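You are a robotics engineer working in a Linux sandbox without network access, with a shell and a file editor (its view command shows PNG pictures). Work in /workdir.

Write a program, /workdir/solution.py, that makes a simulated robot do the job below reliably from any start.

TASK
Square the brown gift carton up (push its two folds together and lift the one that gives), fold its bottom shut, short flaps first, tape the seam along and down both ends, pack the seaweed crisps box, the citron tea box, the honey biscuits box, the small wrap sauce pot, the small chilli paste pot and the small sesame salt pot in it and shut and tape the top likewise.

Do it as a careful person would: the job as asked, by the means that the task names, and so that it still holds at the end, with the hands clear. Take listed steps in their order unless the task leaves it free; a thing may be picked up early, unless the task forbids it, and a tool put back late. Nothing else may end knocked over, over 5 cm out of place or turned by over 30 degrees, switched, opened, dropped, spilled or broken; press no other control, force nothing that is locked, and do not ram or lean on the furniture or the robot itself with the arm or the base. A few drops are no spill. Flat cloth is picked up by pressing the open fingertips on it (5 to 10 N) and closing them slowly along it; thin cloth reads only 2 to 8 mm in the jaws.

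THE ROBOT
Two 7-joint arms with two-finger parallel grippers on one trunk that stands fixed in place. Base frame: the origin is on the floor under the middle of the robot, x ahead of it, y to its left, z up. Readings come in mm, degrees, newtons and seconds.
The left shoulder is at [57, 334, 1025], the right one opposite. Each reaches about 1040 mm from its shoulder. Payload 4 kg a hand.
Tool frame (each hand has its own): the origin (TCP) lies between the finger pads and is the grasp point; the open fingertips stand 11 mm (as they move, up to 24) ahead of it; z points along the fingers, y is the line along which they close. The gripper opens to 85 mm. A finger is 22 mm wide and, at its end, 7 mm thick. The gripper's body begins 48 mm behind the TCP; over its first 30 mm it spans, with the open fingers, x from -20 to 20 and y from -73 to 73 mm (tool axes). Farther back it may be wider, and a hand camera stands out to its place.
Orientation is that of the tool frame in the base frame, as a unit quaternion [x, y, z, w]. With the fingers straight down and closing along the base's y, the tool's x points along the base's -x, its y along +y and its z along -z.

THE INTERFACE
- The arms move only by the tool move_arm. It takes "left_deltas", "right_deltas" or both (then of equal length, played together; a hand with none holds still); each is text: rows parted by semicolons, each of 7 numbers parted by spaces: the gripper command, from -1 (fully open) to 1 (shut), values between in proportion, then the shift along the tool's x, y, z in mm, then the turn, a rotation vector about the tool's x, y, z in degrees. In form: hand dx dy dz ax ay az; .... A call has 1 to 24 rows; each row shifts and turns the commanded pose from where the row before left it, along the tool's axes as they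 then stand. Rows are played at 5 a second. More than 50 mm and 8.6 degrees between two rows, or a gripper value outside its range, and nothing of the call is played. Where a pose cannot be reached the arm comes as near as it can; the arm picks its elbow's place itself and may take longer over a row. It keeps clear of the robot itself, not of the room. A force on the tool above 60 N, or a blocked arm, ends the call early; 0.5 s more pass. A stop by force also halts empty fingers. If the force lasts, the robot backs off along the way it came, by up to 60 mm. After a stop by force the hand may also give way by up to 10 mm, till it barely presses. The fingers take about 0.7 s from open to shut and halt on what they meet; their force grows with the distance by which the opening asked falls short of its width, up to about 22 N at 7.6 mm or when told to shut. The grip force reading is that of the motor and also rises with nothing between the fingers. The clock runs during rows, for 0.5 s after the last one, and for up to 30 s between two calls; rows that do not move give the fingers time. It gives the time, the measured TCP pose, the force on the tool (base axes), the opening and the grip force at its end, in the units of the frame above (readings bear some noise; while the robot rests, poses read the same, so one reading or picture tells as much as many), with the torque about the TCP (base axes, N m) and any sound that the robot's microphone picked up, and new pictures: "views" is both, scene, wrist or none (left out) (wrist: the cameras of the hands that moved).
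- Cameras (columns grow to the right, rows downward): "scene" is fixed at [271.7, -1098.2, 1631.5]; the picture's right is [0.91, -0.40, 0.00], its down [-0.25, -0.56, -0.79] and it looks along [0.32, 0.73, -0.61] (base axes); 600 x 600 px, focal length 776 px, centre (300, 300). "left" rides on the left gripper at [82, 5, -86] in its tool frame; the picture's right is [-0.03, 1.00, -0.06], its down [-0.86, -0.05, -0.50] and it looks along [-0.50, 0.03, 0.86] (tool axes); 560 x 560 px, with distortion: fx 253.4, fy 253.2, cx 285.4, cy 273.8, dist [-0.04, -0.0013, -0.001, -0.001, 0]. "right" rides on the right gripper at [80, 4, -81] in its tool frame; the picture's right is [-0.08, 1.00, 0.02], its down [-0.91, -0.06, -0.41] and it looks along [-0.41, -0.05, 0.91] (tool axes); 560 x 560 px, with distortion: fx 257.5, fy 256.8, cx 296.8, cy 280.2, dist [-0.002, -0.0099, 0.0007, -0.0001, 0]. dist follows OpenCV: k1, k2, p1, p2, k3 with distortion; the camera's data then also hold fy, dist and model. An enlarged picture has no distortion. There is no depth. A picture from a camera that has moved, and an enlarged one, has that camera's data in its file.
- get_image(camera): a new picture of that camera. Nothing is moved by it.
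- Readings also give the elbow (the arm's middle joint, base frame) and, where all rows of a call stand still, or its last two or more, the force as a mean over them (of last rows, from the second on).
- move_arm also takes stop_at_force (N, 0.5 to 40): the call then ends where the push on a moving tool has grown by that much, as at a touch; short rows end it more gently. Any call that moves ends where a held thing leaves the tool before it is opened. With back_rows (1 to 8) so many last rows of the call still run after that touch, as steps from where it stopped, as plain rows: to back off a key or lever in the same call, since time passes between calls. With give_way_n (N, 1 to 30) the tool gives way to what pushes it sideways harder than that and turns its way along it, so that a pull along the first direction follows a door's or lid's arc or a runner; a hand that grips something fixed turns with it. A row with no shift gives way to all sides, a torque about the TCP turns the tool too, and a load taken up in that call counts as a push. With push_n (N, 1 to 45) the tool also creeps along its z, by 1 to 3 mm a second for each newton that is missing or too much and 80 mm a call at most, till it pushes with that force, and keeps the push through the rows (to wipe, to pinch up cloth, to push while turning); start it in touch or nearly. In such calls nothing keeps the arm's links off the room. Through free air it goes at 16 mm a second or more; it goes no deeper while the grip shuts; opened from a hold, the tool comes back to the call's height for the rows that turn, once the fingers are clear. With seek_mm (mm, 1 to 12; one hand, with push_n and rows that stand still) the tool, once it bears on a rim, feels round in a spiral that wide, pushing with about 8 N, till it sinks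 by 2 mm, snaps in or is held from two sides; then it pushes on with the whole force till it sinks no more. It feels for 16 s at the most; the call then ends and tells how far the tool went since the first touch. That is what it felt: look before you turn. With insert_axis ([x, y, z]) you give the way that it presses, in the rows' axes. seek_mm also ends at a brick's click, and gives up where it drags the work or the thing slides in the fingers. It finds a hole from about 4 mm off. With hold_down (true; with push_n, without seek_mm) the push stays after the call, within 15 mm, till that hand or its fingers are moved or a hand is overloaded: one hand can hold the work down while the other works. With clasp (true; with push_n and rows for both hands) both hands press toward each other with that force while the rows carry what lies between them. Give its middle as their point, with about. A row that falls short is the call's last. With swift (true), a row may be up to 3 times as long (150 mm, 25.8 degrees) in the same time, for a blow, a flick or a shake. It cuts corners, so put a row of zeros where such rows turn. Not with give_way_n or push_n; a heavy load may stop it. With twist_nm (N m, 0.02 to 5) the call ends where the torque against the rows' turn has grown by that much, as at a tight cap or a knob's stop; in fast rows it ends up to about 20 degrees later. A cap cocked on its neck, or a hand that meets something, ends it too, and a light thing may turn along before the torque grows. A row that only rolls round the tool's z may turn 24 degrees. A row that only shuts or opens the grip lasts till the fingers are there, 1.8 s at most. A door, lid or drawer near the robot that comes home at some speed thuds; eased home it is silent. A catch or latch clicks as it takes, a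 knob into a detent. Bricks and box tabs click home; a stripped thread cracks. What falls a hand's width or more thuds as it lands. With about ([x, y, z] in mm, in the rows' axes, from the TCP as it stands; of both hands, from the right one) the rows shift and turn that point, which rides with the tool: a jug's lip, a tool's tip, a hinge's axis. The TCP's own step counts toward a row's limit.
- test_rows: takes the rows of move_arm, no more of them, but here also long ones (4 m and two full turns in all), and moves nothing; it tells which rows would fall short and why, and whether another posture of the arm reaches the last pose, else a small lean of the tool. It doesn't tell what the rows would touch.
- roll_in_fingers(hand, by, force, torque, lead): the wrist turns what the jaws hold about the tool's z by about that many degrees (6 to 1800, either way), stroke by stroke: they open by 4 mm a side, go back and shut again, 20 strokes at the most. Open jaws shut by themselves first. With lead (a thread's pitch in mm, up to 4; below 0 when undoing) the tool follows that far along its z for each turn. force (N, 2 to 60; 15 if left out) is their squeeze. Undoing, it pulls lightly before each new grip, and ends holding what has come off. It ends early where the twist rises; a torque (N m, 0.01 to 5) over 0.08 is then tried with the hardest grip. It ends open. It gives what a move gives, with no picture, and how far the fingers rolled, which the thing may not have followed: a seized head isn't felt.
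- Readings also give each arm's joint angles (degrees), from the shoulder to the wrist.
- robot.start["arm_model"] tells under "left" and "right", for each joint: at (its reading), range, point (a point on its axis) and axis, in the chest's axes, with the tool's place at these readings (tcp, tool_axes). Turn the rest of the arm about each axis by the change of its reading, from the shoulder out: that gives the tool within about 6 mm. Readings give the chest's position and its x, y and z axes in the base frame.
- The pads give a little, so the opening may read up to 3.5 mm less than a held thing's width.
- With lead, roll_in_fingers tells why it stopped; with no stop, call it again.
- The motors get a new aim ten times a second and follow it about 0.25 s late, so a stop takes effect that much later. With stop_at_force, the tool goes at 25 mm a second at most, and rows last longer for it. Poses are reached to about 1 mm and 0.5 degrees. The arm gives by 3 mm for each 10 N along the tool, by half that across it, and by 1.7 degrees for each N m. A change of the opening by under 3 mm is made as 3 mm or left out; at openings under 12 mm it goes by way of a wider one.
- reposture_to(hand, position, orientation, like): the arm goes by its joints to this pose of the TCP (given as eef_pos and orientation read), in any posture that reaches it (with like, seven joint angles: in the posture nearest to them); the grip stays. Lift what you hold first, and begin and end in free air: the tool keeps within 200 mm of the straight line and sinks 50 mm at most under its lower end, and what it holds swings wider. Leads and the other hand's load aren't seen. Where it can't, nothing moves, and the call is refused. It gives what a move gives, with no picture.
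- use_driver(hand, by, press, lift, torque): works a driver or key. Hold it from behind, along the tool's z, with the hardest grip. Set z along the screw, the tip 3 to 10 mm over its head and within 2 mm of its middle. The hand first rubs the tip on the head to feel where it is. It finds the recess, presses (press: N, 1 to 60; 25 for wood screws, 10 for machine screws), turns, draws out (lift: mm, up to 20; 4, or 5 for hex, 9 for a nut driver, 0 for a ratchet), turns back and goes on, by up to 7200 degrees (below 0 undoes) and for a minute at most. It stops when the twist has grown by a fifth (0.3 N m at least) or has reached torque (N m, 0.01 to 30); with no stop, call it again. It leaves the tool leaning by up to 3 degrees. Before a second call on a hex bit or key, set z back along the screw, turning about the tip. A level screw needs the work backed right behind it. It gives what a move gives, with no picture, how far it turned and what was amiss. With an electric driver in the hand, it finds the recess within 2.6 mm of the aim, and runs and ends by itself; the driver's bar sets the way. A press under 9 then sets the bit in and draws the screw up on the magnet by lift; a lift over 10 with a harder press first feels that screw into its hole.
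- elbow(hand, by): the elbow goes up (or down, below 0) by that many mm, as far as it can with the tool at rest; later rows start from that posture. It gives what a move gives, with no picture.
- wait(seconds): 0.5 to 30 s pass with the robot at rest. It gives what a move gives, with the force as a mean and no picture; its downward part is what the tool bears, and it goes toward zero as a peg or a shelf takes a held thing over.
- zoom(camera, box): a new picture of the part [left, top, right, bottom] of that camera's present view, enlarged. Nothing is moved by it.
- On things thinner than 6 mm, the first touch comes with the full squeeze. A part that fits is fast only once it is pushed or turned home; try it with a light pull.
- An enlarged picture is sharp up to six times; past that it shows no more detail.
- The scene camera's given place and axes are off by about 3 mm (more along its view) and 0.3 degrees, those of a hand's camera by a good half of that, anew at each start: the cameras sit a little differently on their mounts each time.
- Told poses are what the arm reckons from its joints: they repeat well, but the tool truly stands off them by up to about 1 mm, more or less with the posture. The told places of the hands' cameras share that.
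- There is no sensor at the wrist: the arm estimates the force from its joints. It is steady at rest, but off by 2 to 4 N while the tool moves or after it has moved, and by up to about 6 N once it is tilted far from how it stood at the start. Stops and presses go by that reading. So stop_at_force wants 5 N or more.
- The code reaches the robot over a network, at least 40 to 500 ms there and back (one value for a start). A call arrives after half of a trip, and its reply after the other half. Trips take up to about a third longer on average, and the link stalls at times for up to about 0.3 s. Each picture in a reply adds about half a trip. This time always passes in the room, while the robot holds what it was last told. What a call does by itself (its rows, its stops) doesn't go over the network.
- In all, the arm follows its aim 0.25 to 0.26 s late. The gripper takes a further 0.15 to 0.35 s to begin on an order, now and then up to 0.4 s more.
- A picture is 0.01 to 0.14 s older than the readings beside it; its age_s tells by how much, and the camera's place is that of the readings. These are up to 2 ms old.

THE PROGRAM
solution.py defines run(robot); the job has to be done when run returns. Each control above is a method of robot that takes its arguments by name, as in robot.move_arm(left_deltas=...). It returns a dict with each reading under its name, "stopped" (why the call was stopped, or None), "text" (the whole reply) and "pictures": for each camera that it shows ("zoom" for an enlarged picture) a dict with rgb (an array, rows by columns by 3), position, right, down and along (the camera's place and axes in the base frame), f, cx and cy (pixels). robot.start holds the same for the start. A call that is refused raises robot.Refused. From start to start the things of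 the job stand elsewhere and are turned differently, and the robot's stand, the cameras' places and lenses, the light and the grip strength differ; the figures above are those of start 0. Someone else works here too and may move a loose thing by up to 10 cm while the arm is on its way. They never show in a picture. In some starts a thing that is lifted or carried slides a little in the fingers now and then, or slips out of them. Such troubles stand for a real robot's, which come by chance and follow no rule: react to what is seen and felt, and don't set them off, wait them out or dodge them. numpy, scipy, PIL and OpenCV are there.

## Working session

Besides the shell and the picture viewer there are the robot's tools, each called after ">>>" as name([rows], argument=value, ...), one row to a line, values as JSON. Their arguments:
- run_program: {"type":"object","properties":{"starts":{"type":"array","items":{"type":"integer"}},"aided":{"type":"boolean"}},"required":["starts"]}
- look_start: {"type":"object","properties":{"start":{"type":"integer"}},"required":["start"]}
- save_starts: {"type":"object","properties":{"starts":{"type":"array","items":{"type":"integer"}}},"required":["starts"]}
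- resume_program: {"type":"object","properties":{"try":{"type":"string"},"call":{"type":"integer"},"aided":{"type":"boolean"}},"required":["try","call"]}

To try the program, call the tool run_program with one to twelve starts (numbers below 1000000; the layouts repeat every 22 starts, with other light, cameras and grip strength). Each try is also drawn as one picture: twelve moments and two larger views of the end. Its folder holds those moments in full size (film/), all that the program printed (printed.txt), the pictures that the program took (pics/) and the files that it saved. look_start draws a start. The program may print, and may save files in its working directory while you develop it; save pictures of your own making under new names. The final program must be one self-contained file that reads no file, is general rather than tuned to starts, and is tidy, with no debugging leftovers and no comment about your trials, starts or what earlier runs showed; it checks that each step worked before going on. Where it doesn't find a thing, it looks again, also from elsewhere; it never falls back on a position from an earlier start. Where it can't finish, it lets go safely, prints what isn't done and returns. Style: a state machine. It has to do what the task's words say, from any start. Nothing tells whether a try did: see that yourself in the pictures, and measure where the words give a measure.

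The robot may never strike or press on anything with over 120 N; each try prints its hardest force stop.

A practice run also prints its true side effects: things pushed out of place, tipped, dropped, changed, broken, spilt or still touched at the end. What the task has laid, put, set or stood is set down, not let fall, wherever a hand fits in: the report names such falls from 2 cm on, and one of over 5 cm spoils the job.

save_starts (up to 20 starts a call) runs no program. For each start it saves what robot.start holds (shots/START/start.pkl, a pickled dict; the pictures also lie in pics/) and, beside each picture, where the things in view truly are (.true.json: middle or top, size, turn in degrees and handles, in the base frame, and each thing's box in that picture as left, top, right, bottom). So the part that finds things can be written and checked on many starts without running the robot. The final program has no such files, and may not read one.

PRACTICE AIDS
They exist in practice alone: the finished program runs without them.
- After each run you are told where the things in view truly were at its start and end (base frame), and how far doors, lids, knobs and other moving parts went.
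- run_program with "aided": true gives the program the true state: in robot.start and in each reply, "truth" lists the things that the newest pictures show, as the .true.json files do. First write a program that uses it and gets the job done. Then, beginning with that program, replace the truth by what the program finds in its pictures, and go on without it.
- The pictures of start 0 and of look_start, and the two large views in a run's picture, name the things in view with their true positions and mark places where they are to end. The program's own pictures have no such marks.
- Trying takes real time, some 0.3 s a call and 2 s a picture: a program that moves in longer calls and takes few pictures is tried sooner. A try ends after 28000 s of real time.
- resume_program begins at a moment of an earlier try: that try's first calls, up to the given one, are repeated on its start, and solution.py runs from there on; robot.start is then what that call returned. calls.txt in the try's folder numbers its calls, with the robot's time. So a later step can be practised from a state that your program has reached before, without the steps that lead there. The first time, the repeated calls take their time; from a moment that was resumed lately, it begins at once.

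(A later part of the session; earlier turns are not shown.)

View /workdir/v/a.png

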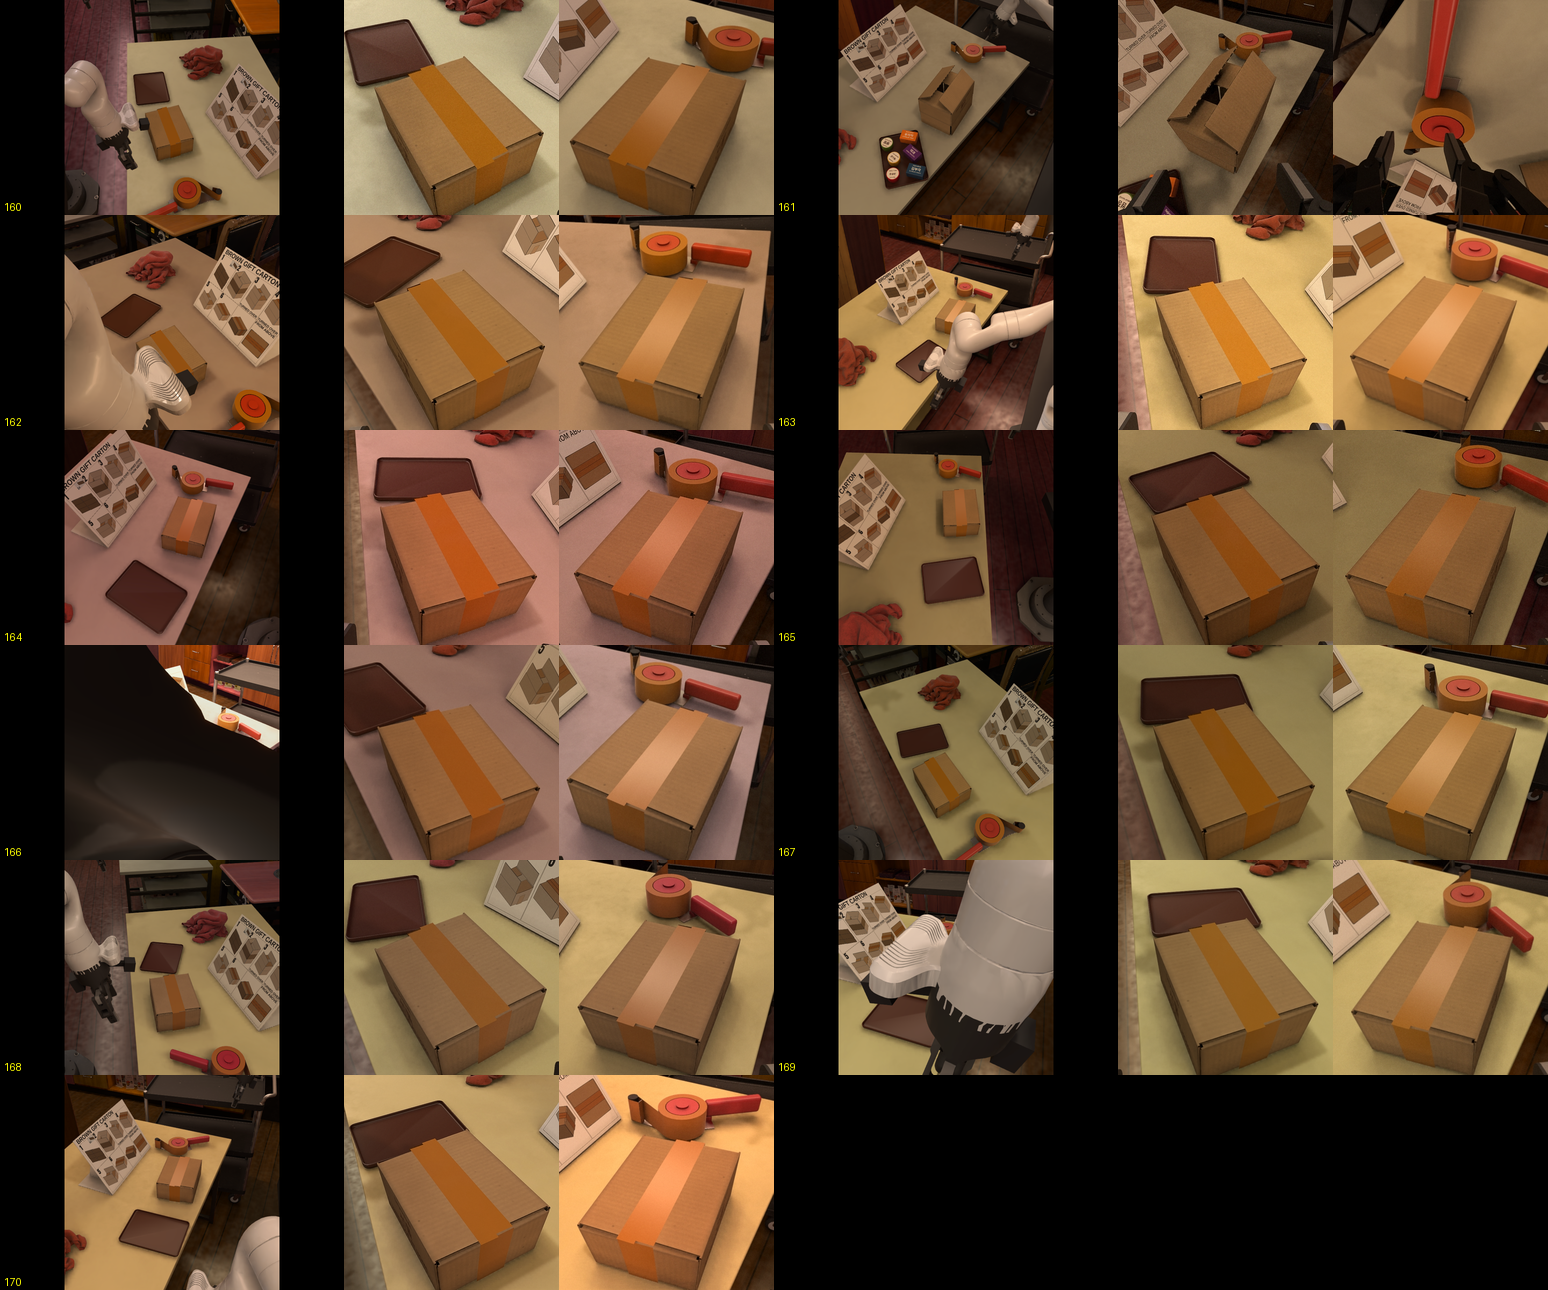

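View /workdir/runs/103_start161/film.png

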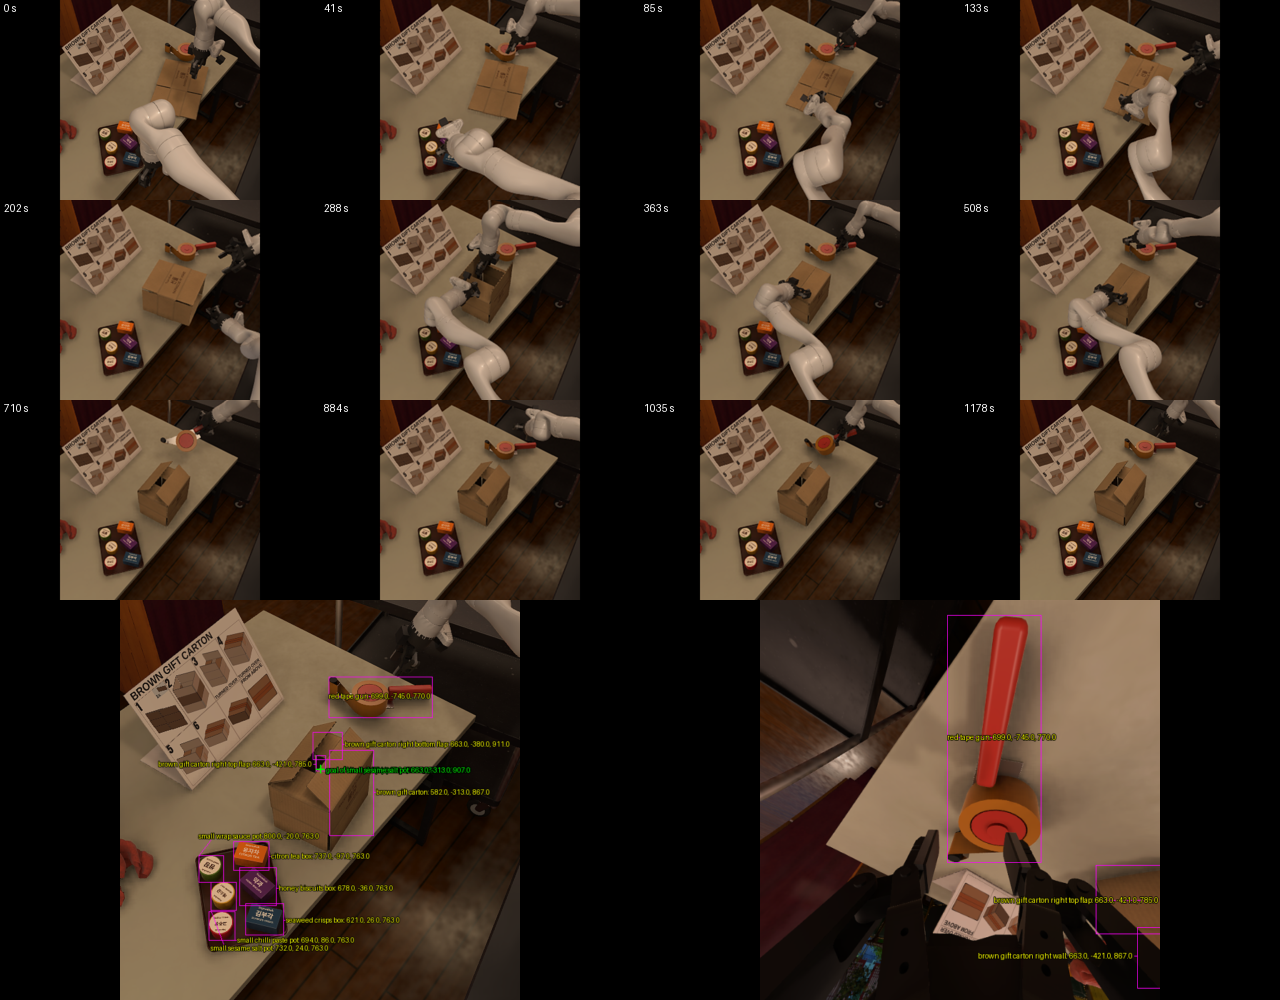

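```bash
cd /workdir && sed -n 1,200p src/d_things.py
```

```text
# ---------------------------------------------------------------- the things

CARD, FLAP = 3.5, 81
SHORT_FLAPS, LONG_FLAPS = ('left', 'right'), ('near', 'far')


class Table(Thing):
    """The table: its foot point lies on the front edge of its top, and x points inward."""
    NAME, BLUR = 'table', 4
    ends = ()

    def shape(self):
        """Beyond either end of the work, other furniture may rise above the top."""
        return [block((400, 0, -40), (800, 2400, 80))] + [block((200, y + 400 * np.sign(y), 0), (1600, 800, 440)) for y in self.ends]

    def screens(self):
        return []

    def edges(self):
        return line((0, -400, 0), (0, 550, 0), spacing=6)


class Tray(Thing):
    NAME, RADIUS, BLUR = 'tray', 170, 8

    def shape(self):
        return [block((0, 0, 2), (180, 250, 4))] + [block((87 * s, 0, 6), (6, 250, 12)) for s in (-1, 1)] + \
               [block((0, 122 * s, 6), (180, 6, 12)) for s in (-1, 1)]

    def screens(self):
        return []

    def edges(self):
        return np.vstack([line((90 * s, -110, 12), (90 * s, 110, 12)) for s in (-1, 1)] +
                         [line((-75, 125 * s, 12), (75, 125 * s, 12)) for s in (-1, 1)])


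class Sign(Thing):
    """The instruction board behind the work: x runs along its lower edge, y away from its reader."""
    NAME, BLUR, SLOPE = 'instruction board', 8, turn(X, -26)

    def shape(self):
        return [block(self.SLOPE @ (0, 40, 150), (425, 80, 300), self.SLOPE)]

    def screens(self):
        return []

    def edges(self):
        rules = [line((x, 0, 0), (x, 0, 0) + self.SLOPE @ (0, 0, 120)) for x in (-209, -103, 0, 103, 209)]
        return np.vstack(rules + [line((-210, 0, 1), (210, 0, 1), spacing=6)])


class Gun(Thing):
    """The tape gun on its side: x runs from its handle to its nose."""
    NAME, RADIUS, BLUR = 'tape gun', 170, 7
    ROLLER, ROLLER_RADIUS = np.array([141.5, -50.5, 32.0]), 12

    def shape(self):
        roll = [block((36, 10, 29), (105, 44, 58), turn(UP, yaw)) for yaw in (0, 45, 90, 135)]
        return roll + [block((-88, -16.5, 29), (130, 22, 34)), block((112, -32, 29), (84, 62, 58)),
                       block((-20, -17, 2), (56, 50, 4))]

    def middle(self):
        return self.at(0, 0, 40)

    @staticmethod
    def grip(tilt):
        """The pose of a hand on the handle, in the gun's own frame; its camera looks along the handle.

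        The fingertips rest on the base plate and against the roll, or the gun's weight would turn it in a weak grip.
        """
        axes = leaning(-X, tilt, 180)
        ahead, _, below = np.abs(axes) @ (11, 0, fingertip(22))
        return np.array([-16 - ahead, -16.5, 4 + below]), axes

    @staticmethod
    def seen_grip(view, pose, grip):
        """The grip as the hand's camera shows it: the gun's weight turns it in the fingers, and it may slide."""
        sides = np.vstack([line(*[(x - 170, y, 38.5) for x in np.geomspace(30, 135, 21)]) for y in (-27.5, -5.5)])
        ends = [line((x, y, z), (x, y + 11, z), spacing=1) for x, y, z in ((-153, -22, 22), (-23, -22, 44), (-38, 10, 0))]
        edges = np.vstack([sides, *ends, circle((36, 10, 5), 52.5, 2)[50:75]])
        points = edges[:, :3] - grip[0]
        inward = -np.sign(points) * Y * (np.arange(len(edges)) < len(sides))[:, None]
        red = np.clip(2 * np.log((view.rgb[..., 0] + 5) / (view.rgb[..., 1] + 5)), 0.6, 1.8)
        slips = np.array(list(product(steps(-4, 14, 3), (1,), steps(-6, 2, 2), (0,), steps(-14, 14, 1), (-1, 0, 1))))
        nudges = np.array(list(product(*[{0, -size, size} for size in (1, 0.7, 1, 0, 0.6, 0.4)])))
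        to_base = grip[1] @ pose[1].T
        for blur in np.geomspace(1.2, 0.25, 7):
            spins = Rotation.from_rotvec(np.radians(slips[:, 3:])).as_matrix().transpose(0, 2, 1)
            inside, rim, outside = (pose[0] + ((points + s * blur * inward) @ spins + slips[:, None, :3]) @ to_base for s in (1, 0, -1))
            scores = view.read(red, inside) - view.read(red, outside) + view.match(rim, edges[:, 3:] @ spins @ to_base, blur)
            scores = scores.mean(1) - 0.006 * norm(slips)
            slip, spin = slips[scores.argmax()], spins[scores.argmax()]
            slips = np.vstack(slips[np.argsort(-scores)[:int(25 * blur)], None] + blur * nudges)
        Gun.note = slip, scores.max(), rim[scores.argmax()]
        if scores.max() < 0.35 or abs(slip[4]) > 12:
            raise Trouble('the tape gun has turned too far in the fingers')
        return grip[0] - spin @ slip[:3], spin @ grip[1]

    def way_down(self, grip, cant, short=False):
        """The way to that pose, or to just behind it; for more reach, the hand may cant sideways a little."""
        pose = self.at(*grip[0] + short * np.array([-6, 0, 4])), self.axes @ turn(X, cant) @ grip[1]
        return [shifted(pose, (110 if short else 70) * UP), pose]

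    def balls(self):
        """They leave room for the nose to droop."""
        rim = [(*((36, 10, z) + 38 * heading(a)), 15) for a in range(0, 360, 30) for z in (15, 43)]
        nose = [(x, y, z, 12) for x, y in (self.ROLLER[:2], (120, -30), (98, -30)) for z in (-35, -12, 12, 46)]
        return np.array(rim + nose + [(x, -16.5, 29, 17) for x in (-140, -115, -90, -65)])

    def screens(self):
        return []

    def edges(self):
        handle = line((-151, -27, 43), (-25, -27, 43), (-25, -6, 43), (-151, -6, 43), (-151, -27, 43), spacing=5)
        return np.vstack([handle, circle((36, 10, 55), 52.5), circle((36, 10, 55), 37), circle((141.5, -50.5, 57), 12, 4)])


class FallenGun(Gun):
    """The gun in whatever way it has come to rest."""
    HANDLE, SURE = block((-88, -16.5, 29), (126, 21, 30)), 0.19
    axes = np.eye(3)

    def hold(self, side, tilt, roll):
        """The pose of a hand that comes at the handle from any side."""
        return backed((self.at(-66, -16.5, 29), self.axes @ turn(X, side) @ leaning(-X, tilt, roll)), 10)

    def edges(self):
        rims = [circle((x, y, z), radius, 9) for x, y, radius in ((36, 10, 52.5), (141.5, -50.5, 12)) for z in (5, 55)]
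        plate = line((139, -56, 0), (100, -45, 0), (-38, -33, 0), (-38, 25, 0), (68, 25, 0), (146, -46, 0), spacing=11)
        return np.vstack([outline(self.HANDLE, 18), *rims, circle((36, 10, 55), 37, 9), plate])

    def rate_poses(self, views, edges, floor, centres, rotations, blur):
        """For each pose of the handle, how well its red outline and the gun's edges show in the views.

        Only the handle may dip below the table's top, over an edge.
        """
        spins, total = rotations.transpose(0, 2, 1), 0
        points, directions = centres[:, None] + (edges[:, :3] - self.HANDLE.centre) @ spins, edges[:, 3:] @ spins
        rim = np.array([(x, y, 0, y) for x in steps(-0.9, 0.9, 0.3) for y in (-1, 1)] + [(x, 0, x, 0) for x in (-1, -1, -1, 1)])
        for view in views:
            ray = unit(centres[:, None] - view.eye)
            side = np.cross(spins[:, :1], ray)
            ways = np.hstack([spins[:, :1], unit(side)])
            half = (np.abs(ways @ rotations) @ self.HANDLE.half)[:, None]
            inside, outside = (centres[:, None] + (rim[:, :2] * half + s * (1.5 * blur + 2) * rim[:, 2:] * (2, 1)) @ ways for s in (-1, 1))
            total += 0.2 * ((view.read(view.red, inside) - view.read(view.red, outside)) * norm(side)).mean(1)
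            total += (view.match(points, directions, blur) * norm(np.cross(directions, ray))).mean(1)
        return total / len(views) - 0.003 * np.maximum(floor - blur - points[:, edges[:, 0] > -45, 2].min(1), 0)

    def search(self, views, reach, floor, random):
        """Climb from many poses that put the handle on something red, and drop the poorer ones along the way."""
        edges, spots = self.edges(), self.middle() + random.uniform(-reach, reach, (300, 1000, 3))
        spots[..., 2] = floor + random.uniform(10, 330, spots.shape[:2])
        redness = sum(view.read(view.red, spots) for view in views)
        centres = np.repeat(spots.reshape(-1, 3)[np.argsort(-redness, None)[:200]], 50, 0)
        rotations = Rotation.from_quat(random.normal(size=(len(centres), 4))).as_matrix()
        for blur, count in zip(np.geomspace(7, 0.8, 7), (400, 300, 150, 60, 30, 20, 10)):
            scores = self.rate_poses(views, edges, floor, centres, rotations, blur)
            keep = np.argsort(-scores)[:count]
            centres, rotations, scores = centres[keep], rotations[keep], scores[keep]
            for attempt in range(80):
                change = blur * random.laplace(size=(count, 6)) * random.integers(0, 2, (count, 6))
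                spins = Rotation.from_rotvec(change[:, 3:] * (0.03 if attempt % 4 else 0.6, 0.01, 0.01)).as_matrix()
                tried = centres + 0.5 * (rotations @ change[:, :3, None])[..., 0], rotations @ spins
                rated = self.rate_poses(views, edges, floor, *tried, blur)
                better = rated > scores
                centres[better], rotations[better], scores[better] = tried[0][better], tried[1][better], rated[better]
        self.axes, self.score = rotations[scores.argmax()], scores.max()
        self.foot, self.yaw = centres[scores.argmax()] - self.axes @ self.HANDLE.centre, yaw_of(self.axes[:, 0])


class Good(Thing):
    """One of the six goods. A grip is a width and the yaws toward which the hand may lean with it.

    A lie is a turn of its body and the height of its middle; the first is upright, the others come of a fall.
    """
    BLUR, HEIGHT = 3, 36

    def __init__(self, foot, yaw, lie=0):
        super().__init__(foot, yaw)
        self.lie = lie

    def body(self):
        axes, height = self.LIES[self.lie]
        return height * UP - axes[:, 2] * self.HEIGHT / 2, axes

    def shape(self):
        return placed(self.SOLIDS, *self.body())

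    def balls(self):
        return carried(self.BALLS, *self.body())

    def grasp(self, azimuth, tilt):
        origin, axes = self.body()
        return self.at(*origin + 31 * axes[:, 2]), self.axes @ axes @ leaning(heading(azimuth), tilt)

    def lettering(self, views):
        """Above zero if the views show print on what is taken for its top, below zero if they show none."""
        origin, axes = self.body()
```

```bash
cd /workdir && sed -n 1,470p src/f_job.py
```

```text
# ---------------------------------------------------------------- the job

FOLD_CONTACT = {'left': (9, 3.7), 'right': (20, 9.3)}
FOLD_LEANS, FOLD_GAP = (20, 32, 44), 7
TAPE_WAY = ((175, -15, -52), (120, -46, -52), (120, 15, -30), (100, 12, 5), (-95, 12, 5), (-125, 15, 45),
            (-120, -48, 80), (-125, -52, 30), (-190, 40, 30))
CANTS, FULL_DROOP = (0, -10, 10), 48
RIGHTING = {0: CANTS, 90: (50,), -90: (-50,), 180: (76, -76)}
GOOD_TILTS = {'upright': (10, -12, 18, 0, 30, -20, 40), 'righting': (55, -35, 65, -42, 48), 'lying': (90, -90, 105, -105, 75, -75, -120)}


def fold_pose(flat, hand, lean, gap=0):
    """Shut fingers with one corner at the crease of a fold; pushed flat, the fold would only jam."""
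    out, away = SIDE[hand] * flat.axes[:, 0], flat.axes[:, 1]
    slope, height = FOLD_CONTACT[hand]
    axes = frame((-UP * cosd(slope) - out * sind(slope)) * cosd(lean) + away * sind(lean), out * cosd(slope) - UP * sind(slope))
    corner = axes @ (-11, -7 * np.sign(axes[2, 1]), fingertip(0))
    return flat.at(SIDE[hand] * (185 + gap), 0, height) - corner, axes


def swung(flat, corner):
    """How far the right fold has swung from where it lay when the carton is opened to this angle."""
    proud = CARD * min(1, corner / 60)
    return flat.axes @ (160 * cosd(corner) + proud * sind(corner) - 160, 0, 160 * sind(corner) - proud * cosd(corner) - 5.6)


class Job(Bench):
    """The states of the work. Each gives the name of the next one."""

    def __init__(self, robot):
        super().__init__(robot)
        self.grip = self.cant = self.gun_home = self.way_back = None
        self.surveys = self.slides = self.taped = 0
        self.gun_astray = False

    # ---- looking

    def survey(self):
        rig, views, aside = self.rig, [], 50 * (0, 1, -1)[self.surveys % 3]
        self.surveys += 1
        unknown = [block((900, 0, 440), (1100, 3000, 880)), block((1100, 0, 900), (660, 3000, 300))]
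        for hand, across in (('right', -560), ('right', -290), ('left', 200), ('left', -20)):
            axes = leaning(unit(self.homeward(hand, np.array([560, across, 0])) - X), 27)
            pose = np.array([570, across + aside, 1150]) - axes @ EYE, axes
            rig.approach(hand, [pose, pose], unknown)
            views.append(rig.view(hand))
        flat = FlatCarton((650, -280, 740), -95)
        flat.seek(views, (150, 320), 45, rise=True)
        _, y, z = flat.foot
        self.table, self.sign = Table((490, y, z), 0), Sign((880, y, z), -90)
        self.tray, self.gun, self.carton = Tray((680, y + 380, z), 0), Gun((700, y - 280, z), 0), flat
        for thing, reach, swing in ((self.table, (110, 0), 20), (self.sign, (130, 220), 45), (self.tray, 170, 90), (self.gun, 170, 70)):
            thing.seek(views, reach, swing)
        for thing in self.things():
            if thing.score < thing.SURE:
                raise Trouble('the %s is not to be found' % thing.NAME)
        self.table.ends = [(thing.foot - self.table.foot) @ self.table.axes[:, 1] + more for thing, more in ((self.gun, -170), (self.tray, 400))]
        self.find_all_goods([])
        return 'make_room'

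    def inspect(self):
        """See how the carton stands, and go on with what is due."""
        carton = self.find_carton()
        if isinstance(carton, FlatCarton):
            return 'make_room'
        if carton.lying:
            return 'square_up' if carton.angle['corner'] < 79 and not self.taped else 'roll_over'
        if carton.sealed:
            return 'check_tape' if self.taped == carton.floored else 'roll_over'
        if carton.floored and self.packed < 6:
            return 'count_goods'
        if self.work_site()[1] > 25:
            return 'bring_back'
        if carton.angle['near'] > 20:
            return 'press_flaps' if carton.angle['far'] > 25 else 'fold_long_flaps'
        return 'fold_short_flaps'

    # ---- squaring up

    def make_room(self):
        """Slide the flat carton to where both hands can get at its folds."""
        rig, flat = self.rig, self.carton
        places = places_round(flat, 80, 10, flat.yaw + steps(-30, 30, 5))
        change = places - np.append(flat.foot, flat.yaw)
        solids, rim = self.solids(flat, self.table), outline(FlatCarton.shape(flat)[0], 25)[::2, :4] * (1, 1, 0, 0) + (0, 0, 12, 0)
        merit = -norm(change * (0.04, 0.04, 0, 0.1)) - 6 * 2 ** self.slides * change.any(1)
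        merit -= 0.5 * np.maximum(np.abs(places[:, 3] + 88) - 14, 0)
        merit += np.minimum(self.inward(at_places([(-185, 0, 0, 0), (15, -48, 0, 0), (185, 0, 0, 0)], places)).min(1) - 85, 0)
        for share in (0.5, 1):
            merit += 3 * np.minimum(gap_to_solids(at_places(rim, places - (1 - share) * change), solids) - 8, 0)
        for hand in HANDS:
            merits = []
            for lean in FOLD_LEANS:
                pose = fold_pose(FlatCarton((0, 0, 0), 0), hand, lean, FOLD_GAP)
                gap = gap_to_solids(at_places(carried(hand_balls(0), *pose), places), solids)
                merits.append(2 * np.minimum(gap - 9, 0) - 0.4 * self.strain(hand, [backed(pose, 310)[0]], places))
            merit += np.max(merits, 0)
        change = change[merit.argmax()]
        if merit.max() < -25 and not self.gun_home:
            return 'draw_gun_aside'
        if not change.any():
            return 'open_up'

        def slid(share):
            return moved(flat, flat.foot + share * change[:3], flat.yaw + share * change[3])

        def way(hand, tilt, swing):
            axes = leaning(self.homeward(hand, flat.foot, SIDE[hand] * swing), tilt)
            poses = [touching(slid(share).at(140 * SIDE[hand], 0, 16), axes, -UP) for share in (0, 0.5, 1)]
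            return [shifted(poses[0], 110 * UP), *poses, shifted(poses[-1], 60 * UP)]

        choices, others = {}, None
        for hand in HANDS[::-1]:
            choices[hand] = self.plan(hand, way, ((hand,), (20, 35, 45), (30, 0, 60)), solids, others=others)
            self.reach(hand, way(*choices[hand]), 0, alone=hand == 'right')
            others = rig.balls(hand)
        self.confirm(flat, *HANDS)
        paths = {hand: way(*choices[hand]) for hand in HANDS}
        self.guesses = [slid(1)] + [slid(1).opened(corner) for corner in (6, 16) if isinstance(flat, SlackCarton)]
        self.slides += 1
        rig.move({hand: paths[hand][1:2] for hand in HANDS})
        for hand in HANDS:
            rig.bear(hand, -UP, 4)
            paths[hand] = [shifted(pose, rig.aim[hand][0] - paths[hand][1][0]) for pose in paths[hand]]
        rig.move({hand: paths[hand][2:-1] for hand in HANDS}, step=6, rest=2)
        rig.move({hand: paths[hand][-1:] for hand in HANDS}, step=10)
        return 'inspect'

    def draw_gun_aside(self):
        """Slide the tape gun a little away from the carton; it goes back to its place after the taping."""
        rig, carton, grip = self.rig, self.carton, Gun.grip(25)
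        self.grasp_gun(grip)
        home = self.gun
        aside = moved(home, home.foot + 35 * carton.axes[:, 0], home.yaw + np.clip(carton.yaw + 90 - home.yaw, -20, 20))
        rig.go('right', aside.way_down(grip, self.cant, short=True)[1], step=4, twist=2)
        self.gun, self.gun_home = moved(aside, aside.at(-6, 0, 0), aside.yaw), home
        self.let_gun_go()
        return 'inspect'

    def drift(self):
        """How far the carton is best moved along while it opens, to have room and reach for squaring it."""
        flat, drifts = self.carton, steps(-90, 50, 10)
        places = np.array([(*flat.at(drift, 0, 0), flat.yaw) for drift in drifts])
        overhang = [(-185 - out, y, 0.87 * out, CARD) for out in (15, 30, 45, 60) for y in steps(-126, 126, 30)]
        fingers = carried(hand_balls(0), *fold_pose(FlatCarton((0, 0, 0), 0), 'left', FOLD_LEANS[1], FOLD_GAP))
        halo = at_places(np.vstack([overhang, fingers, (205, -15, 70, 30), (-275, -50, 35, 5)]), places)
        merit = 2 * np.minimum(gap_to_solids(halo, self.solids(flat, self.table)) - 20, 0) - 0.01 * np.abs(drifts)
        merit += np.minimum(self.inward(at_places([(15, -116, 0, 0)], places))[:, 0] - 18, 0)
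        return drifts[np.argmax(merit - 0.2 * self.strain('left', [(-70, -375, 190)], places))] * flat.axes[:, 0]

    def open_up(self):
        """Push the two folds together, and lift the right one as it gives."""
        rig, flat, drift = self.rig, self.carton, self.drift()

        def way(hand, lean):
            poses = [shifted(fold_pose(flat, hand, lean, FOLD_GAP), height * UP) for height in (90, 14)]
            for corner in (2, 4, 6, 8, 11, 14, 18, 22, *range(27, 73, 5)):
                squeeze = np.interp(corner, (2, 8, 22, 40), (21, 21, 9, 4))
                offset = np.interp(corner, (22, 72), (0, 1)) * drift + (hand == 'right') * swung(flat, corner)
                poses.append(shifted(fold_pose(flat, hand, lean, -squeeze), offset))
            return poses

        leans, solids = {}, self.solids(flat, self.table)
        for hand in HANDS[::-1]:
            leans[hand] = self.plan(hand, way, ((hand,), FOLD_LEANS), solids, wanted=8)[1]
            self.reach(hand, way(hand, leans[hand]), 0, alone=hand == 'right')
        self.confirm(flat, *HANDS, rise=True)
        paths, errors = {hand: way(hand, leans[hand]) for hand in HANDS}, {}
        rig.move({hand: paths[hand][1:2] for hand in HANDS}, step=15)
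        for hand, (slope, height) in FOLD_CONTACT.items():
            sunk = paths[hand][1][0][2] - rig.touch(hand, -35 * UP)[0][2]
            errors[hand] = 14 + height - 22 * sind(slope) - sunk
            paths[hand] = [shifted(pose, errors[hand] * UP) for pose in paths[hand]]
            rig.go(hand, shifted(paths[hand][1], -13.5 * UP))
        if abs(errors['left'] - errors['right']) > 4.5:
            raise Trouble('a hand came down on something else than the table')
        error = flat.foot[2] + np.mean(list(errors.values())) - self.table.foot[2]
        flat.foot[2] = self.table.foot[2]
        for thing in filter(None, [*self.things(), self.gun_home]):
            thing.foot = thing.foot + error * UP
        self.guesses = [moved(flat, flat.foot + drift, flat.yaw).opened(corner) for corner in (24, 14, 34)]
        rig.move({hand: paths[hand][2:10] for hand in HANDS}, step=3)
        rig.move({hand: paths[hand][10:] for hand in HANDS}, step=8, rest=10)
        back = [shifted(paths['right'][-1], swung(flat, corner) - swung(flat, 72)) for corner in range(67, 26, -5)]
        rig.go('right', *back, shifted(back[-1], 12 * flat.axes[:, 0]), shifted(back[-1], 12 * flat.axes[:, 0] + 90 * UP), step=12)
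        rig.shift('left', -11 * flat.axes[:, 0])
        rig.shift('left', 110 * UP)
        return 'inspect'

    def square_up(self):
        """The creases spring back by half, so pin the carton by its lowest flap and bend them far past square."""
        rig, carton = self.rig, self.carton
        first = carton.angle['corner']

        def pin(tilt, swing, roll):
            toward = heading(carton.yaw - 90 + swing)
            pose = touching(carton.flat().at(-40, -116, CARD), leaning(toward, tilt, roll), -UP)
            return [shifted(pose, 90 * toward + 60 * UP), shifted(pose, 35 * toward + 14 * UP), shifted(pose, 8 * UP), pose]

        def pushed(lean, corner):
            flat = carton.flat()
            down = -flat.axes @ (cosd(max(corner, 70)), 0, sind(max(corner, 70)))
            return shifted(fold_pose(flat, 'right', lean), swung(flat, corner) + 14 * down)

        def push(lean):
            start = shifted(pushed(lean, first), 18 * carton.axes[:, 0])
            return [shifted(start, 90 * UP), start] + [pushed(lean, corner) for corner in steps(first + 5, 138, 6)]

        try:
            if first < 13 or self.inward(carton.flat().at(-40, -116, 0)) < -8:
                raise Trouble('the carton cannot be pinned where it lies')
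            lean, = self.plan('right', push, (FOLD_LEANS,), self.solids(carton))
            self.reach('right', push(lean), 0, others=rig.swept('left', pin(58, -25, 270)))
            others = rig.swept('right', push(lean), rig.posture('right'))
            rising = [solid for corner in steps(first, 138, 6) for solid in carton.flat().opened(corner).sides('left', 'right', 'far')[1::3]]
            ranges = (58, 52, 64, 70), (-10, -25, 5, -40), (270, 90)
            table_top = moved(self.table, self.table.at(0, 0, -3), self.table.yaw).solids()[:1]
            choice = self.plan('left', pin, ranges, self.solids(carton, self.table) + rising + table_top, wanted=9, others=others)
        except Trouble:
            if first > 42:
                raise
            self.carton = SlackCarton(carton)
            return 'make_room'
        self.reach('left', pin(*choice), 0, alone=False, others=others)
        self.confirm(carton, *HANDS, correct=False)
        rig.go('left', *pin(*choice)[1:3], step=15)
        rig.bear('left', -UP, 6)
        self.guesses = [carton.flat().opened(corner) for corner in (86, 74, 62, 50, 10)]
        rig.go('right', *push(lean)[1:5], step=16, rest=2)
        self.expect('right', push(lean)[4], 'the carton does not open any further')
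        swing_back = [pushed(lean, corner) for corner in steps(135, 66, 6)]
        rig.go('right', *push(lean)[5:], step=16, rest=5)
        rig.go('right', *swing_back, *swing_back[::-1], pushed(lean, 139), step=16, rest=10)
        rig.go('right', *swing_back, shifted(swing_back[-1], 80 * UP), step=16)
        rig.go('left', *pin(*choice)[2::-1], step=15)
        return 'inspect'

    # ---- turning the carton

    def work_site(self):
        """A place near the carton with room all round, which both arms reach well, and how much better it is than its own."""
        here = np.append(self.carton.foot, self.carton.yaw)
        places = np.vstack([places_round(self.carton, 130, 10, steps(-90, -70, 5)), here])
        hands = [(172 * s, y, 62, 36) for s in (-1, 1) for y in (-50, 0, 40)] + [(195 * s, -50, 25, 8) for s in (-1, 1)]
        body = [(x, y, z, 10) for x in steps(-108, 108, 54) for y, z in ((-126, 10), (0, 10), (126, 10), (160, 130))]
        solids = self.solids(self.carton, self.table, self.gun) + (self.gun_home or self.gun).solids()
        merit = 1.5 * np.minimum(gap_to_solids(at_places(hands + body, places), solids) - 18, 0)
        merit += 2 * np.minimum(self.inward(at_places([(-108, -84, 0, 0), (108, -84, 0, 0)], places)).min(1) - 35, 0)
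        merit -= 0.4 * self.strain('left', [(-390, 17, 230), (-300, 0, 420), (-100, -200, 430)], places)
        merit -= 0.4 * self.strain('right', [(370, 30, 300), (-400, -280, 220), (-80, 0, 520), (0, -280, 410)], places)
        merit -= norm((places - here) * (0.02, 0.02, 0, 0.05)) + 2 * np.maximum(np.abs(places[:, 3] + 80) - 10, 0)
        best = merit[:-1].argmax()
        return places[best], merit[best] - merit[-1]

    def roll_over(self):
        """Give the carton a quarter turn, the side toward the robot going up."""
        carton, site = self.carton, self.work_site()[0]
        corner = carton.angle['corner'] if carton.lying else 180 - carton.angle['corner']
        return self.carry(Carton(site[:3], site[3], corner, not carton.lying, self.taped > 0), 90, 22)

    def bring_back(self):
        """Move a carton that has been pushed away to where it can be worked on."""
        site = self.work_site()[0]
        return self.carry(moved(self.carton, site[:3], site[3]), 0, 9)

    def carry(self, after, roll, height):
        """Clasp the carton between the hands, lift it, roll it and set it down in its new place."""
        rig, before = self.rig, self.carton

        def clasp(hand, rise, stance, lean, share, lift, gap):
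            cone, facing = stance
            middle = before.foot + share * (after.foot - before.foot)
            middle[2] += before.height() * cosd(share * roll) + after.height() * sind(share * roll) + lift
            body = turn(UP, before.yaw + share * (after.yaw - before.yaw)) @ turn(X, -share * roll)
            toward = turn(X, -lean - 0.6 * (90 - roll)) @ -Y
            tool = frame(-SIDE[hand] * X * cosd(cone) - toward * sind(cone), facing * toward)
            return middle + body @ ((SIDE[hand] * (108.5 + gap), 0, rise) - tool @ (11 * facing, 0, fingertip(30))), body @ tool

        def way(*choice):
            stages = [(0, 70, 45), (0, 0, 14), (0, 0, -8), *[(share, height, -8) for share in np.linspace(0, 1, 10)],
                      (1, 0, -8), (1, 0, 12), (1, 70, 35)]
            return [clasp(*choice, *stage) for stage in stages]

        plans = []
        for rise in (0, 16):
            ranges = (rise,), ((35, 1), (42, 1), (48, 1), (48, -1), (55, -1)), (15, 5, 25, -5)
            plans.append([rig.best(hand, way, ((hand,), *ranges), self.solids(before), 30) for hand in HANDS])
            if min(merit for _, merit in plans[-1]) > -12:
                break
        plan = max(plans, key=lambda plan: plan[0][1] + plan[1][1])
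        merit = min(plan[0][1], plan[1][1])
        if merit < -45 and not self.gun_home:
            return 'draw_gun_aside'
        if merit < WORST_MERIT:
            raise Trouble('the hands have no room or reach to carry the carton')
        for choice, _ in plan[::-1]:
            self.reach(choice[0], way(*choice), 30, alone=choice[0] == 'right')
        self.confirm(before, *HANDS, correct=False)
        self.guesses = [after]
        for part, step in ((slice(1, 2), 15), (slice(2, 3), 4), (slice(3, -3), 10), (slice(-3, -1), 4), (slice(-1, None), 15)):
            rig.move({choice[0]: way(*choice)[part] for choice, _ in plan}, step=step, twist=4)
        return 'inspect'

    # ---- folding the flaps

    def combing(self, side, along, tilt, roll):
        """Poses in which the open hand folds a flap with one finger, to end astride of it and the opposite one."""
        carton, poses = self.carton, []
        out = -carton.on_flap(side, 0, 0)[1]
        crease = np.cross(UP, out)
        axes = leaning(-crease, tilt, roll)
        corner = axes @ (-11 * np.clip(axes[2, 0] * 99, -1, 1), 0, fingertip(85)) + 42.5 * out
        last = 64 if side in SHORT_FLAPS else 39
        for angle in np.linspace(carton.angle[side], 90, 10):
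            radius = np.interp(angle, (0, 70), (62, last))
            poses.append((carton.on_flap(side, angle, radius)[0] + along * crease - corner, axes))
        return [shifted(poses[0], 90 * UP + 20 * out), shifted(poses[0], 20 * out)] + poses

    def fold_short_flaps(self):
        """Each hand folds one, so that the pushes cancel; the right hand then keeps both down."""
        rig, carton = self.rig, self.carton

        def poking(tilt, swing, roll):
            axes, poses = leaning(heading(carton.yaw + 180 + swing), tilt, roll), []
            for angle in np.linspace(carton.angle['left'], 90, 10):
                point, push = carton.on_flap('left', angle, np.interp(angle, (40, 90), (62, 42)))
                poses.append(touching(point + 15 * carton.axes[:, 1], axes, push))
            return [shifted(poses[0], 70 * UP - 70 * carton.axes[:, 0]), shifted(poses[0], -16 * carton.axes[:, 0])] + poses

        solids = self.solids(carton) + carton.sides(*LONG_FLAPS)
        right = self.plan('right', self.combing, (('right',), (15,), (8, 15, 2), (0, 180)), solids, width=85)
        self.reach('right', self.combing(*right), 85)
        left = self.plan('left', poking, ((62, 70, 54), (0, 12, 24), (0, 180, 90, 270)), solids + carton.sides('left')[:1],
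                         others=rig.swept('right', self.combing(*right)[:7], rig.posture('right')))
        self.reach('left', poking(*left), 0, alone=False)
        self.confirm(carton, *HANDS)
        paths = {'left': poking(*left), 'right': self.combing(*right)}
        rig.move({hand: paths[hand][1:2] for hand in HANDS})
        rig.move({hand: paths[hand][2:8] for hand in HANDS}, step=9)
        for hand in HANDS:
            rig.go(hand, *paths[hand][8:], shifted(paths[hand][-1], -3 * UP), step=9)
            carton.angle[hand] = 90
            self.expect(hand, paths[hand][-1], 'a short flap does not go down')
        rig.shift('left', 50 * UP - 90 * carton.axes[:, 0])
        return 'fold_long_flaps'

    def fold_long_flaps(self):
        """The left hand turns the near one in and holds the carton by it, while the right hand folds the far one."""
        rig, carton = self.rig, self.carton
        right, away, _ = carton.axes.T

        def pinching(lean, roll):
            poses = []
            for angle in steps(carton.angle['near'], 62, 8):
                point, push = carton.on_flap('near', angle, 62)
                up = np.cross(right, push)
                poses.append((point + push * CARD / 2 - 100 * right, frame(right * sind(lean) - up * cosd(lean), up) @ turn(UP, roll)))
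            return [backed(poses[0], 75)] + poses + [shifted(poses[-1], -45 * right), shifted(poses[-1], 40 * UP - 80 * right)]

        def hooking(along, tilt, swing, roll):
            axes, poses = leaning(heading(carton.yaw - 90 + swing), tilt, roll), []
            for angle in range(0, 91, 10):
                edge, push = carton.on_flap('far', angle, FLAP)[0], carton.on_flap('far', max(angle, tilt), 0)[1]
                below = np.interp(angle, (30, 90), (14, 42)) * np.cross(right, push)
                poses.append(touching(edge + below + along * right, axes, push))
            return [shifted(poses[0], 45 * UP + 12 * away), shifted(poses[0], 12 * away)] + poses

        pinch = self.plan('left', pinching, ((70, 78, 60, 86, 50), (0, 180)), self.solids(carton), others=rig.balls('right'))
        self.reach('left', pinching(*pinch), 40, alone=False)
        self.confirm(carton, *HANDS)
        rig.go('left', pinching(*pinch)[1], step=15)
        rig.jaws(left=0)
        rig.go('left', *pinching(*pinch)[2:-2], twist=4)
        carton.angle['near'] = 60
        rig.go('right', backed(rig.aim['right'], 120))
        ranges = (-30, 0), (25, 35, 45), (0, 25, -25), (0, 180)
        hook = self.plan('right', hooking, ranges, self.solids(carton) + carton.sides('near'), others=rig.balls('left'))
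        self.reach('right', hooking(*hook), 0, alone=False)
        rig.go('right', *hooking(*hook)[1:], hooking(40, *hook[1:])[-1], step=9)
        rig.bear('right', -UP, 8)
        rig.jaws(left=14)
        rig.go('left', *pinching(*pinch)[-2:], step=12)
        carton.angle.update(near=30, far=90)
        ranges = ('near',), (-62,), (42, 50, 34, 58), (180, 0)
        comb = self.plan('left', self.combing, ranges, self.solids(carton), width=85, others=rig.balls('right'))
        self.reach('left', self.combing(*comb), 85, alone=False)
        rig.go('left', *self.combing(*comb)[1:], step=9)
        rig.bear('left', -UP, 14)
        carton.angle['near'] = 90
        self.expect('left', self.combing(*comb)[-1], 'the long flaps do not lie flat')
        rig.go('right', backed(rig.aim['right'], 70))
        return 'take_gun'

    def press_flaps(self):
        """Long flaps that were shut before are pressed down together, from above."""
        rig, carton = self.rig, self.carton

        def way(tilt, roll):
            pose = self.combing('near', -62, tilt, roll)[-1]
            return [shifted(pose, 120 * UP), pose]

        choice = self.plan('left', way, ((42, 50, 34, 58), (180, 0)), self.solids(carton), width=85)
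        self.reach('left', way(*choice), 85)
        rig.go('left', way(*choice)[1], step=8)
        for depth in (12,) if carton.sealed else (22, 15):
            rig.bear('left', -UP, depth)
        carton.angle.update(near=90, far=90)
        self.expect('left', way(*choice)[1], 'the long flaps do not lie flat')
        return 'take_gun'

    # ---- taping

    def gun_pose(self, along, height, lean, grip):
        """The hand's pose that puts the roller's middle over the seam; lean swings the handle to the left."""
        position, axes = grip
        gun = self.carton.axes @ np.column_stack([(sind(lean), 0, -cosd(lean)), (cosd(lean), 0, sind(lean)), -Y])
        return self.carton.top(along, 0, height) + gun @ (position - Gun.ROLLER), gun @ axes

    def grasp_gun(self, grip, then=None):
        rig, gun = self.rig, self.gun
        choice = self.plan('right', gun.way_down, ((grip,), CANTS), self.solids(gun, self.table), width=50, fussy=6)
        self.reach('right', gun.way_down(*choice, short=True), 50, alone=False, then=then)
        self.confirm(gun, 'right')
        rig.creep('right', gun.way_down(*choice, short=True)[1])
        rig.jaws(right=29)
        rig.go('right', *[shifted(rig.aim['right'], gun.axes @ (8, 0, z)) for z in (0, -7)], step=3)
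        self.take('right', gun, 22)
        self.grip, self.cant = choice

    def let_gun_go(self):
        self.release('right', 50)
        self.rig.go('right', *self.gun.way_down(self.grip, self.cant, short=True)[::-1], step=15)

    def take_gun(self):
        rig = self.rig

        def taping(tilt):
            return [self.gun_pose(*stage, Gun.grip(tilt)) for stage in TAPE_WAY]

        def merit(tilt):
            solids = self.solids(self.gun, self.table)
            picking = rig.best('right', self.gun.way_down, ((Gun.grip(tilt),), CANTS), solids, 50, fussy=6)[1]
            return picking + sum(rig.best('right', taping, ((tilt + droop,),), solids, 22)[1] for droop in (0, 9)) - abs(tilt - 22)

        tilt = max((22, 17, 27, 12), key=merit)
        self.grasp_gun(Gun.grip(tilt), taping(tilt))
        rig.shift('right', 70 * UP, step=10)
        return 'tape'

    def tape(self):
        """Up the right wall, along the seam and down the left wall; the left hand steadies the carton."""
        rig, carton = self.rig, self.carton
        right, wall, top = carton.axes[:, 0], 108.5 + Gun.ROLLER_RADIUS, Gun.ROLLER_RADIUS
        self.reach('right', [self.gun_pose(*stage, self.grip) for stage in TAPE_WAY], alone=False, others=NO_BALLS)
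        grip = Gun.seen_grip(rig.view('right', masked=False), rig.pose('right'), self.grip)
        roller = grip[1].T @ (Gun.ROLLER - grip[0])

        def lead(*stages, **options):
            rig.go('right', *[self.gun_pose(*stage, grip) for stage in stages], **options)
            return rig.lag('right', roller)

        def press(push, free):
            rig.bear('right', push, 7.5 - np.clip(free @ push, -2.5, 2.5), roller, loose=True)

        lead((wall + 25, -46, -52))
        press(-right, lead((wall + 5, -46, -52), step=5))
        rig.shift('right', 44 * UP, step=4)
        position, axes = rig.pose('right')
        carton.foot = carton.foot + ((position + axes @ roller - carton.top(wall - 2)) @ right) * right
        lead((wall + 6, -2, -52), (wall + 6, top + 14, -30), step=8, twist=5)
```

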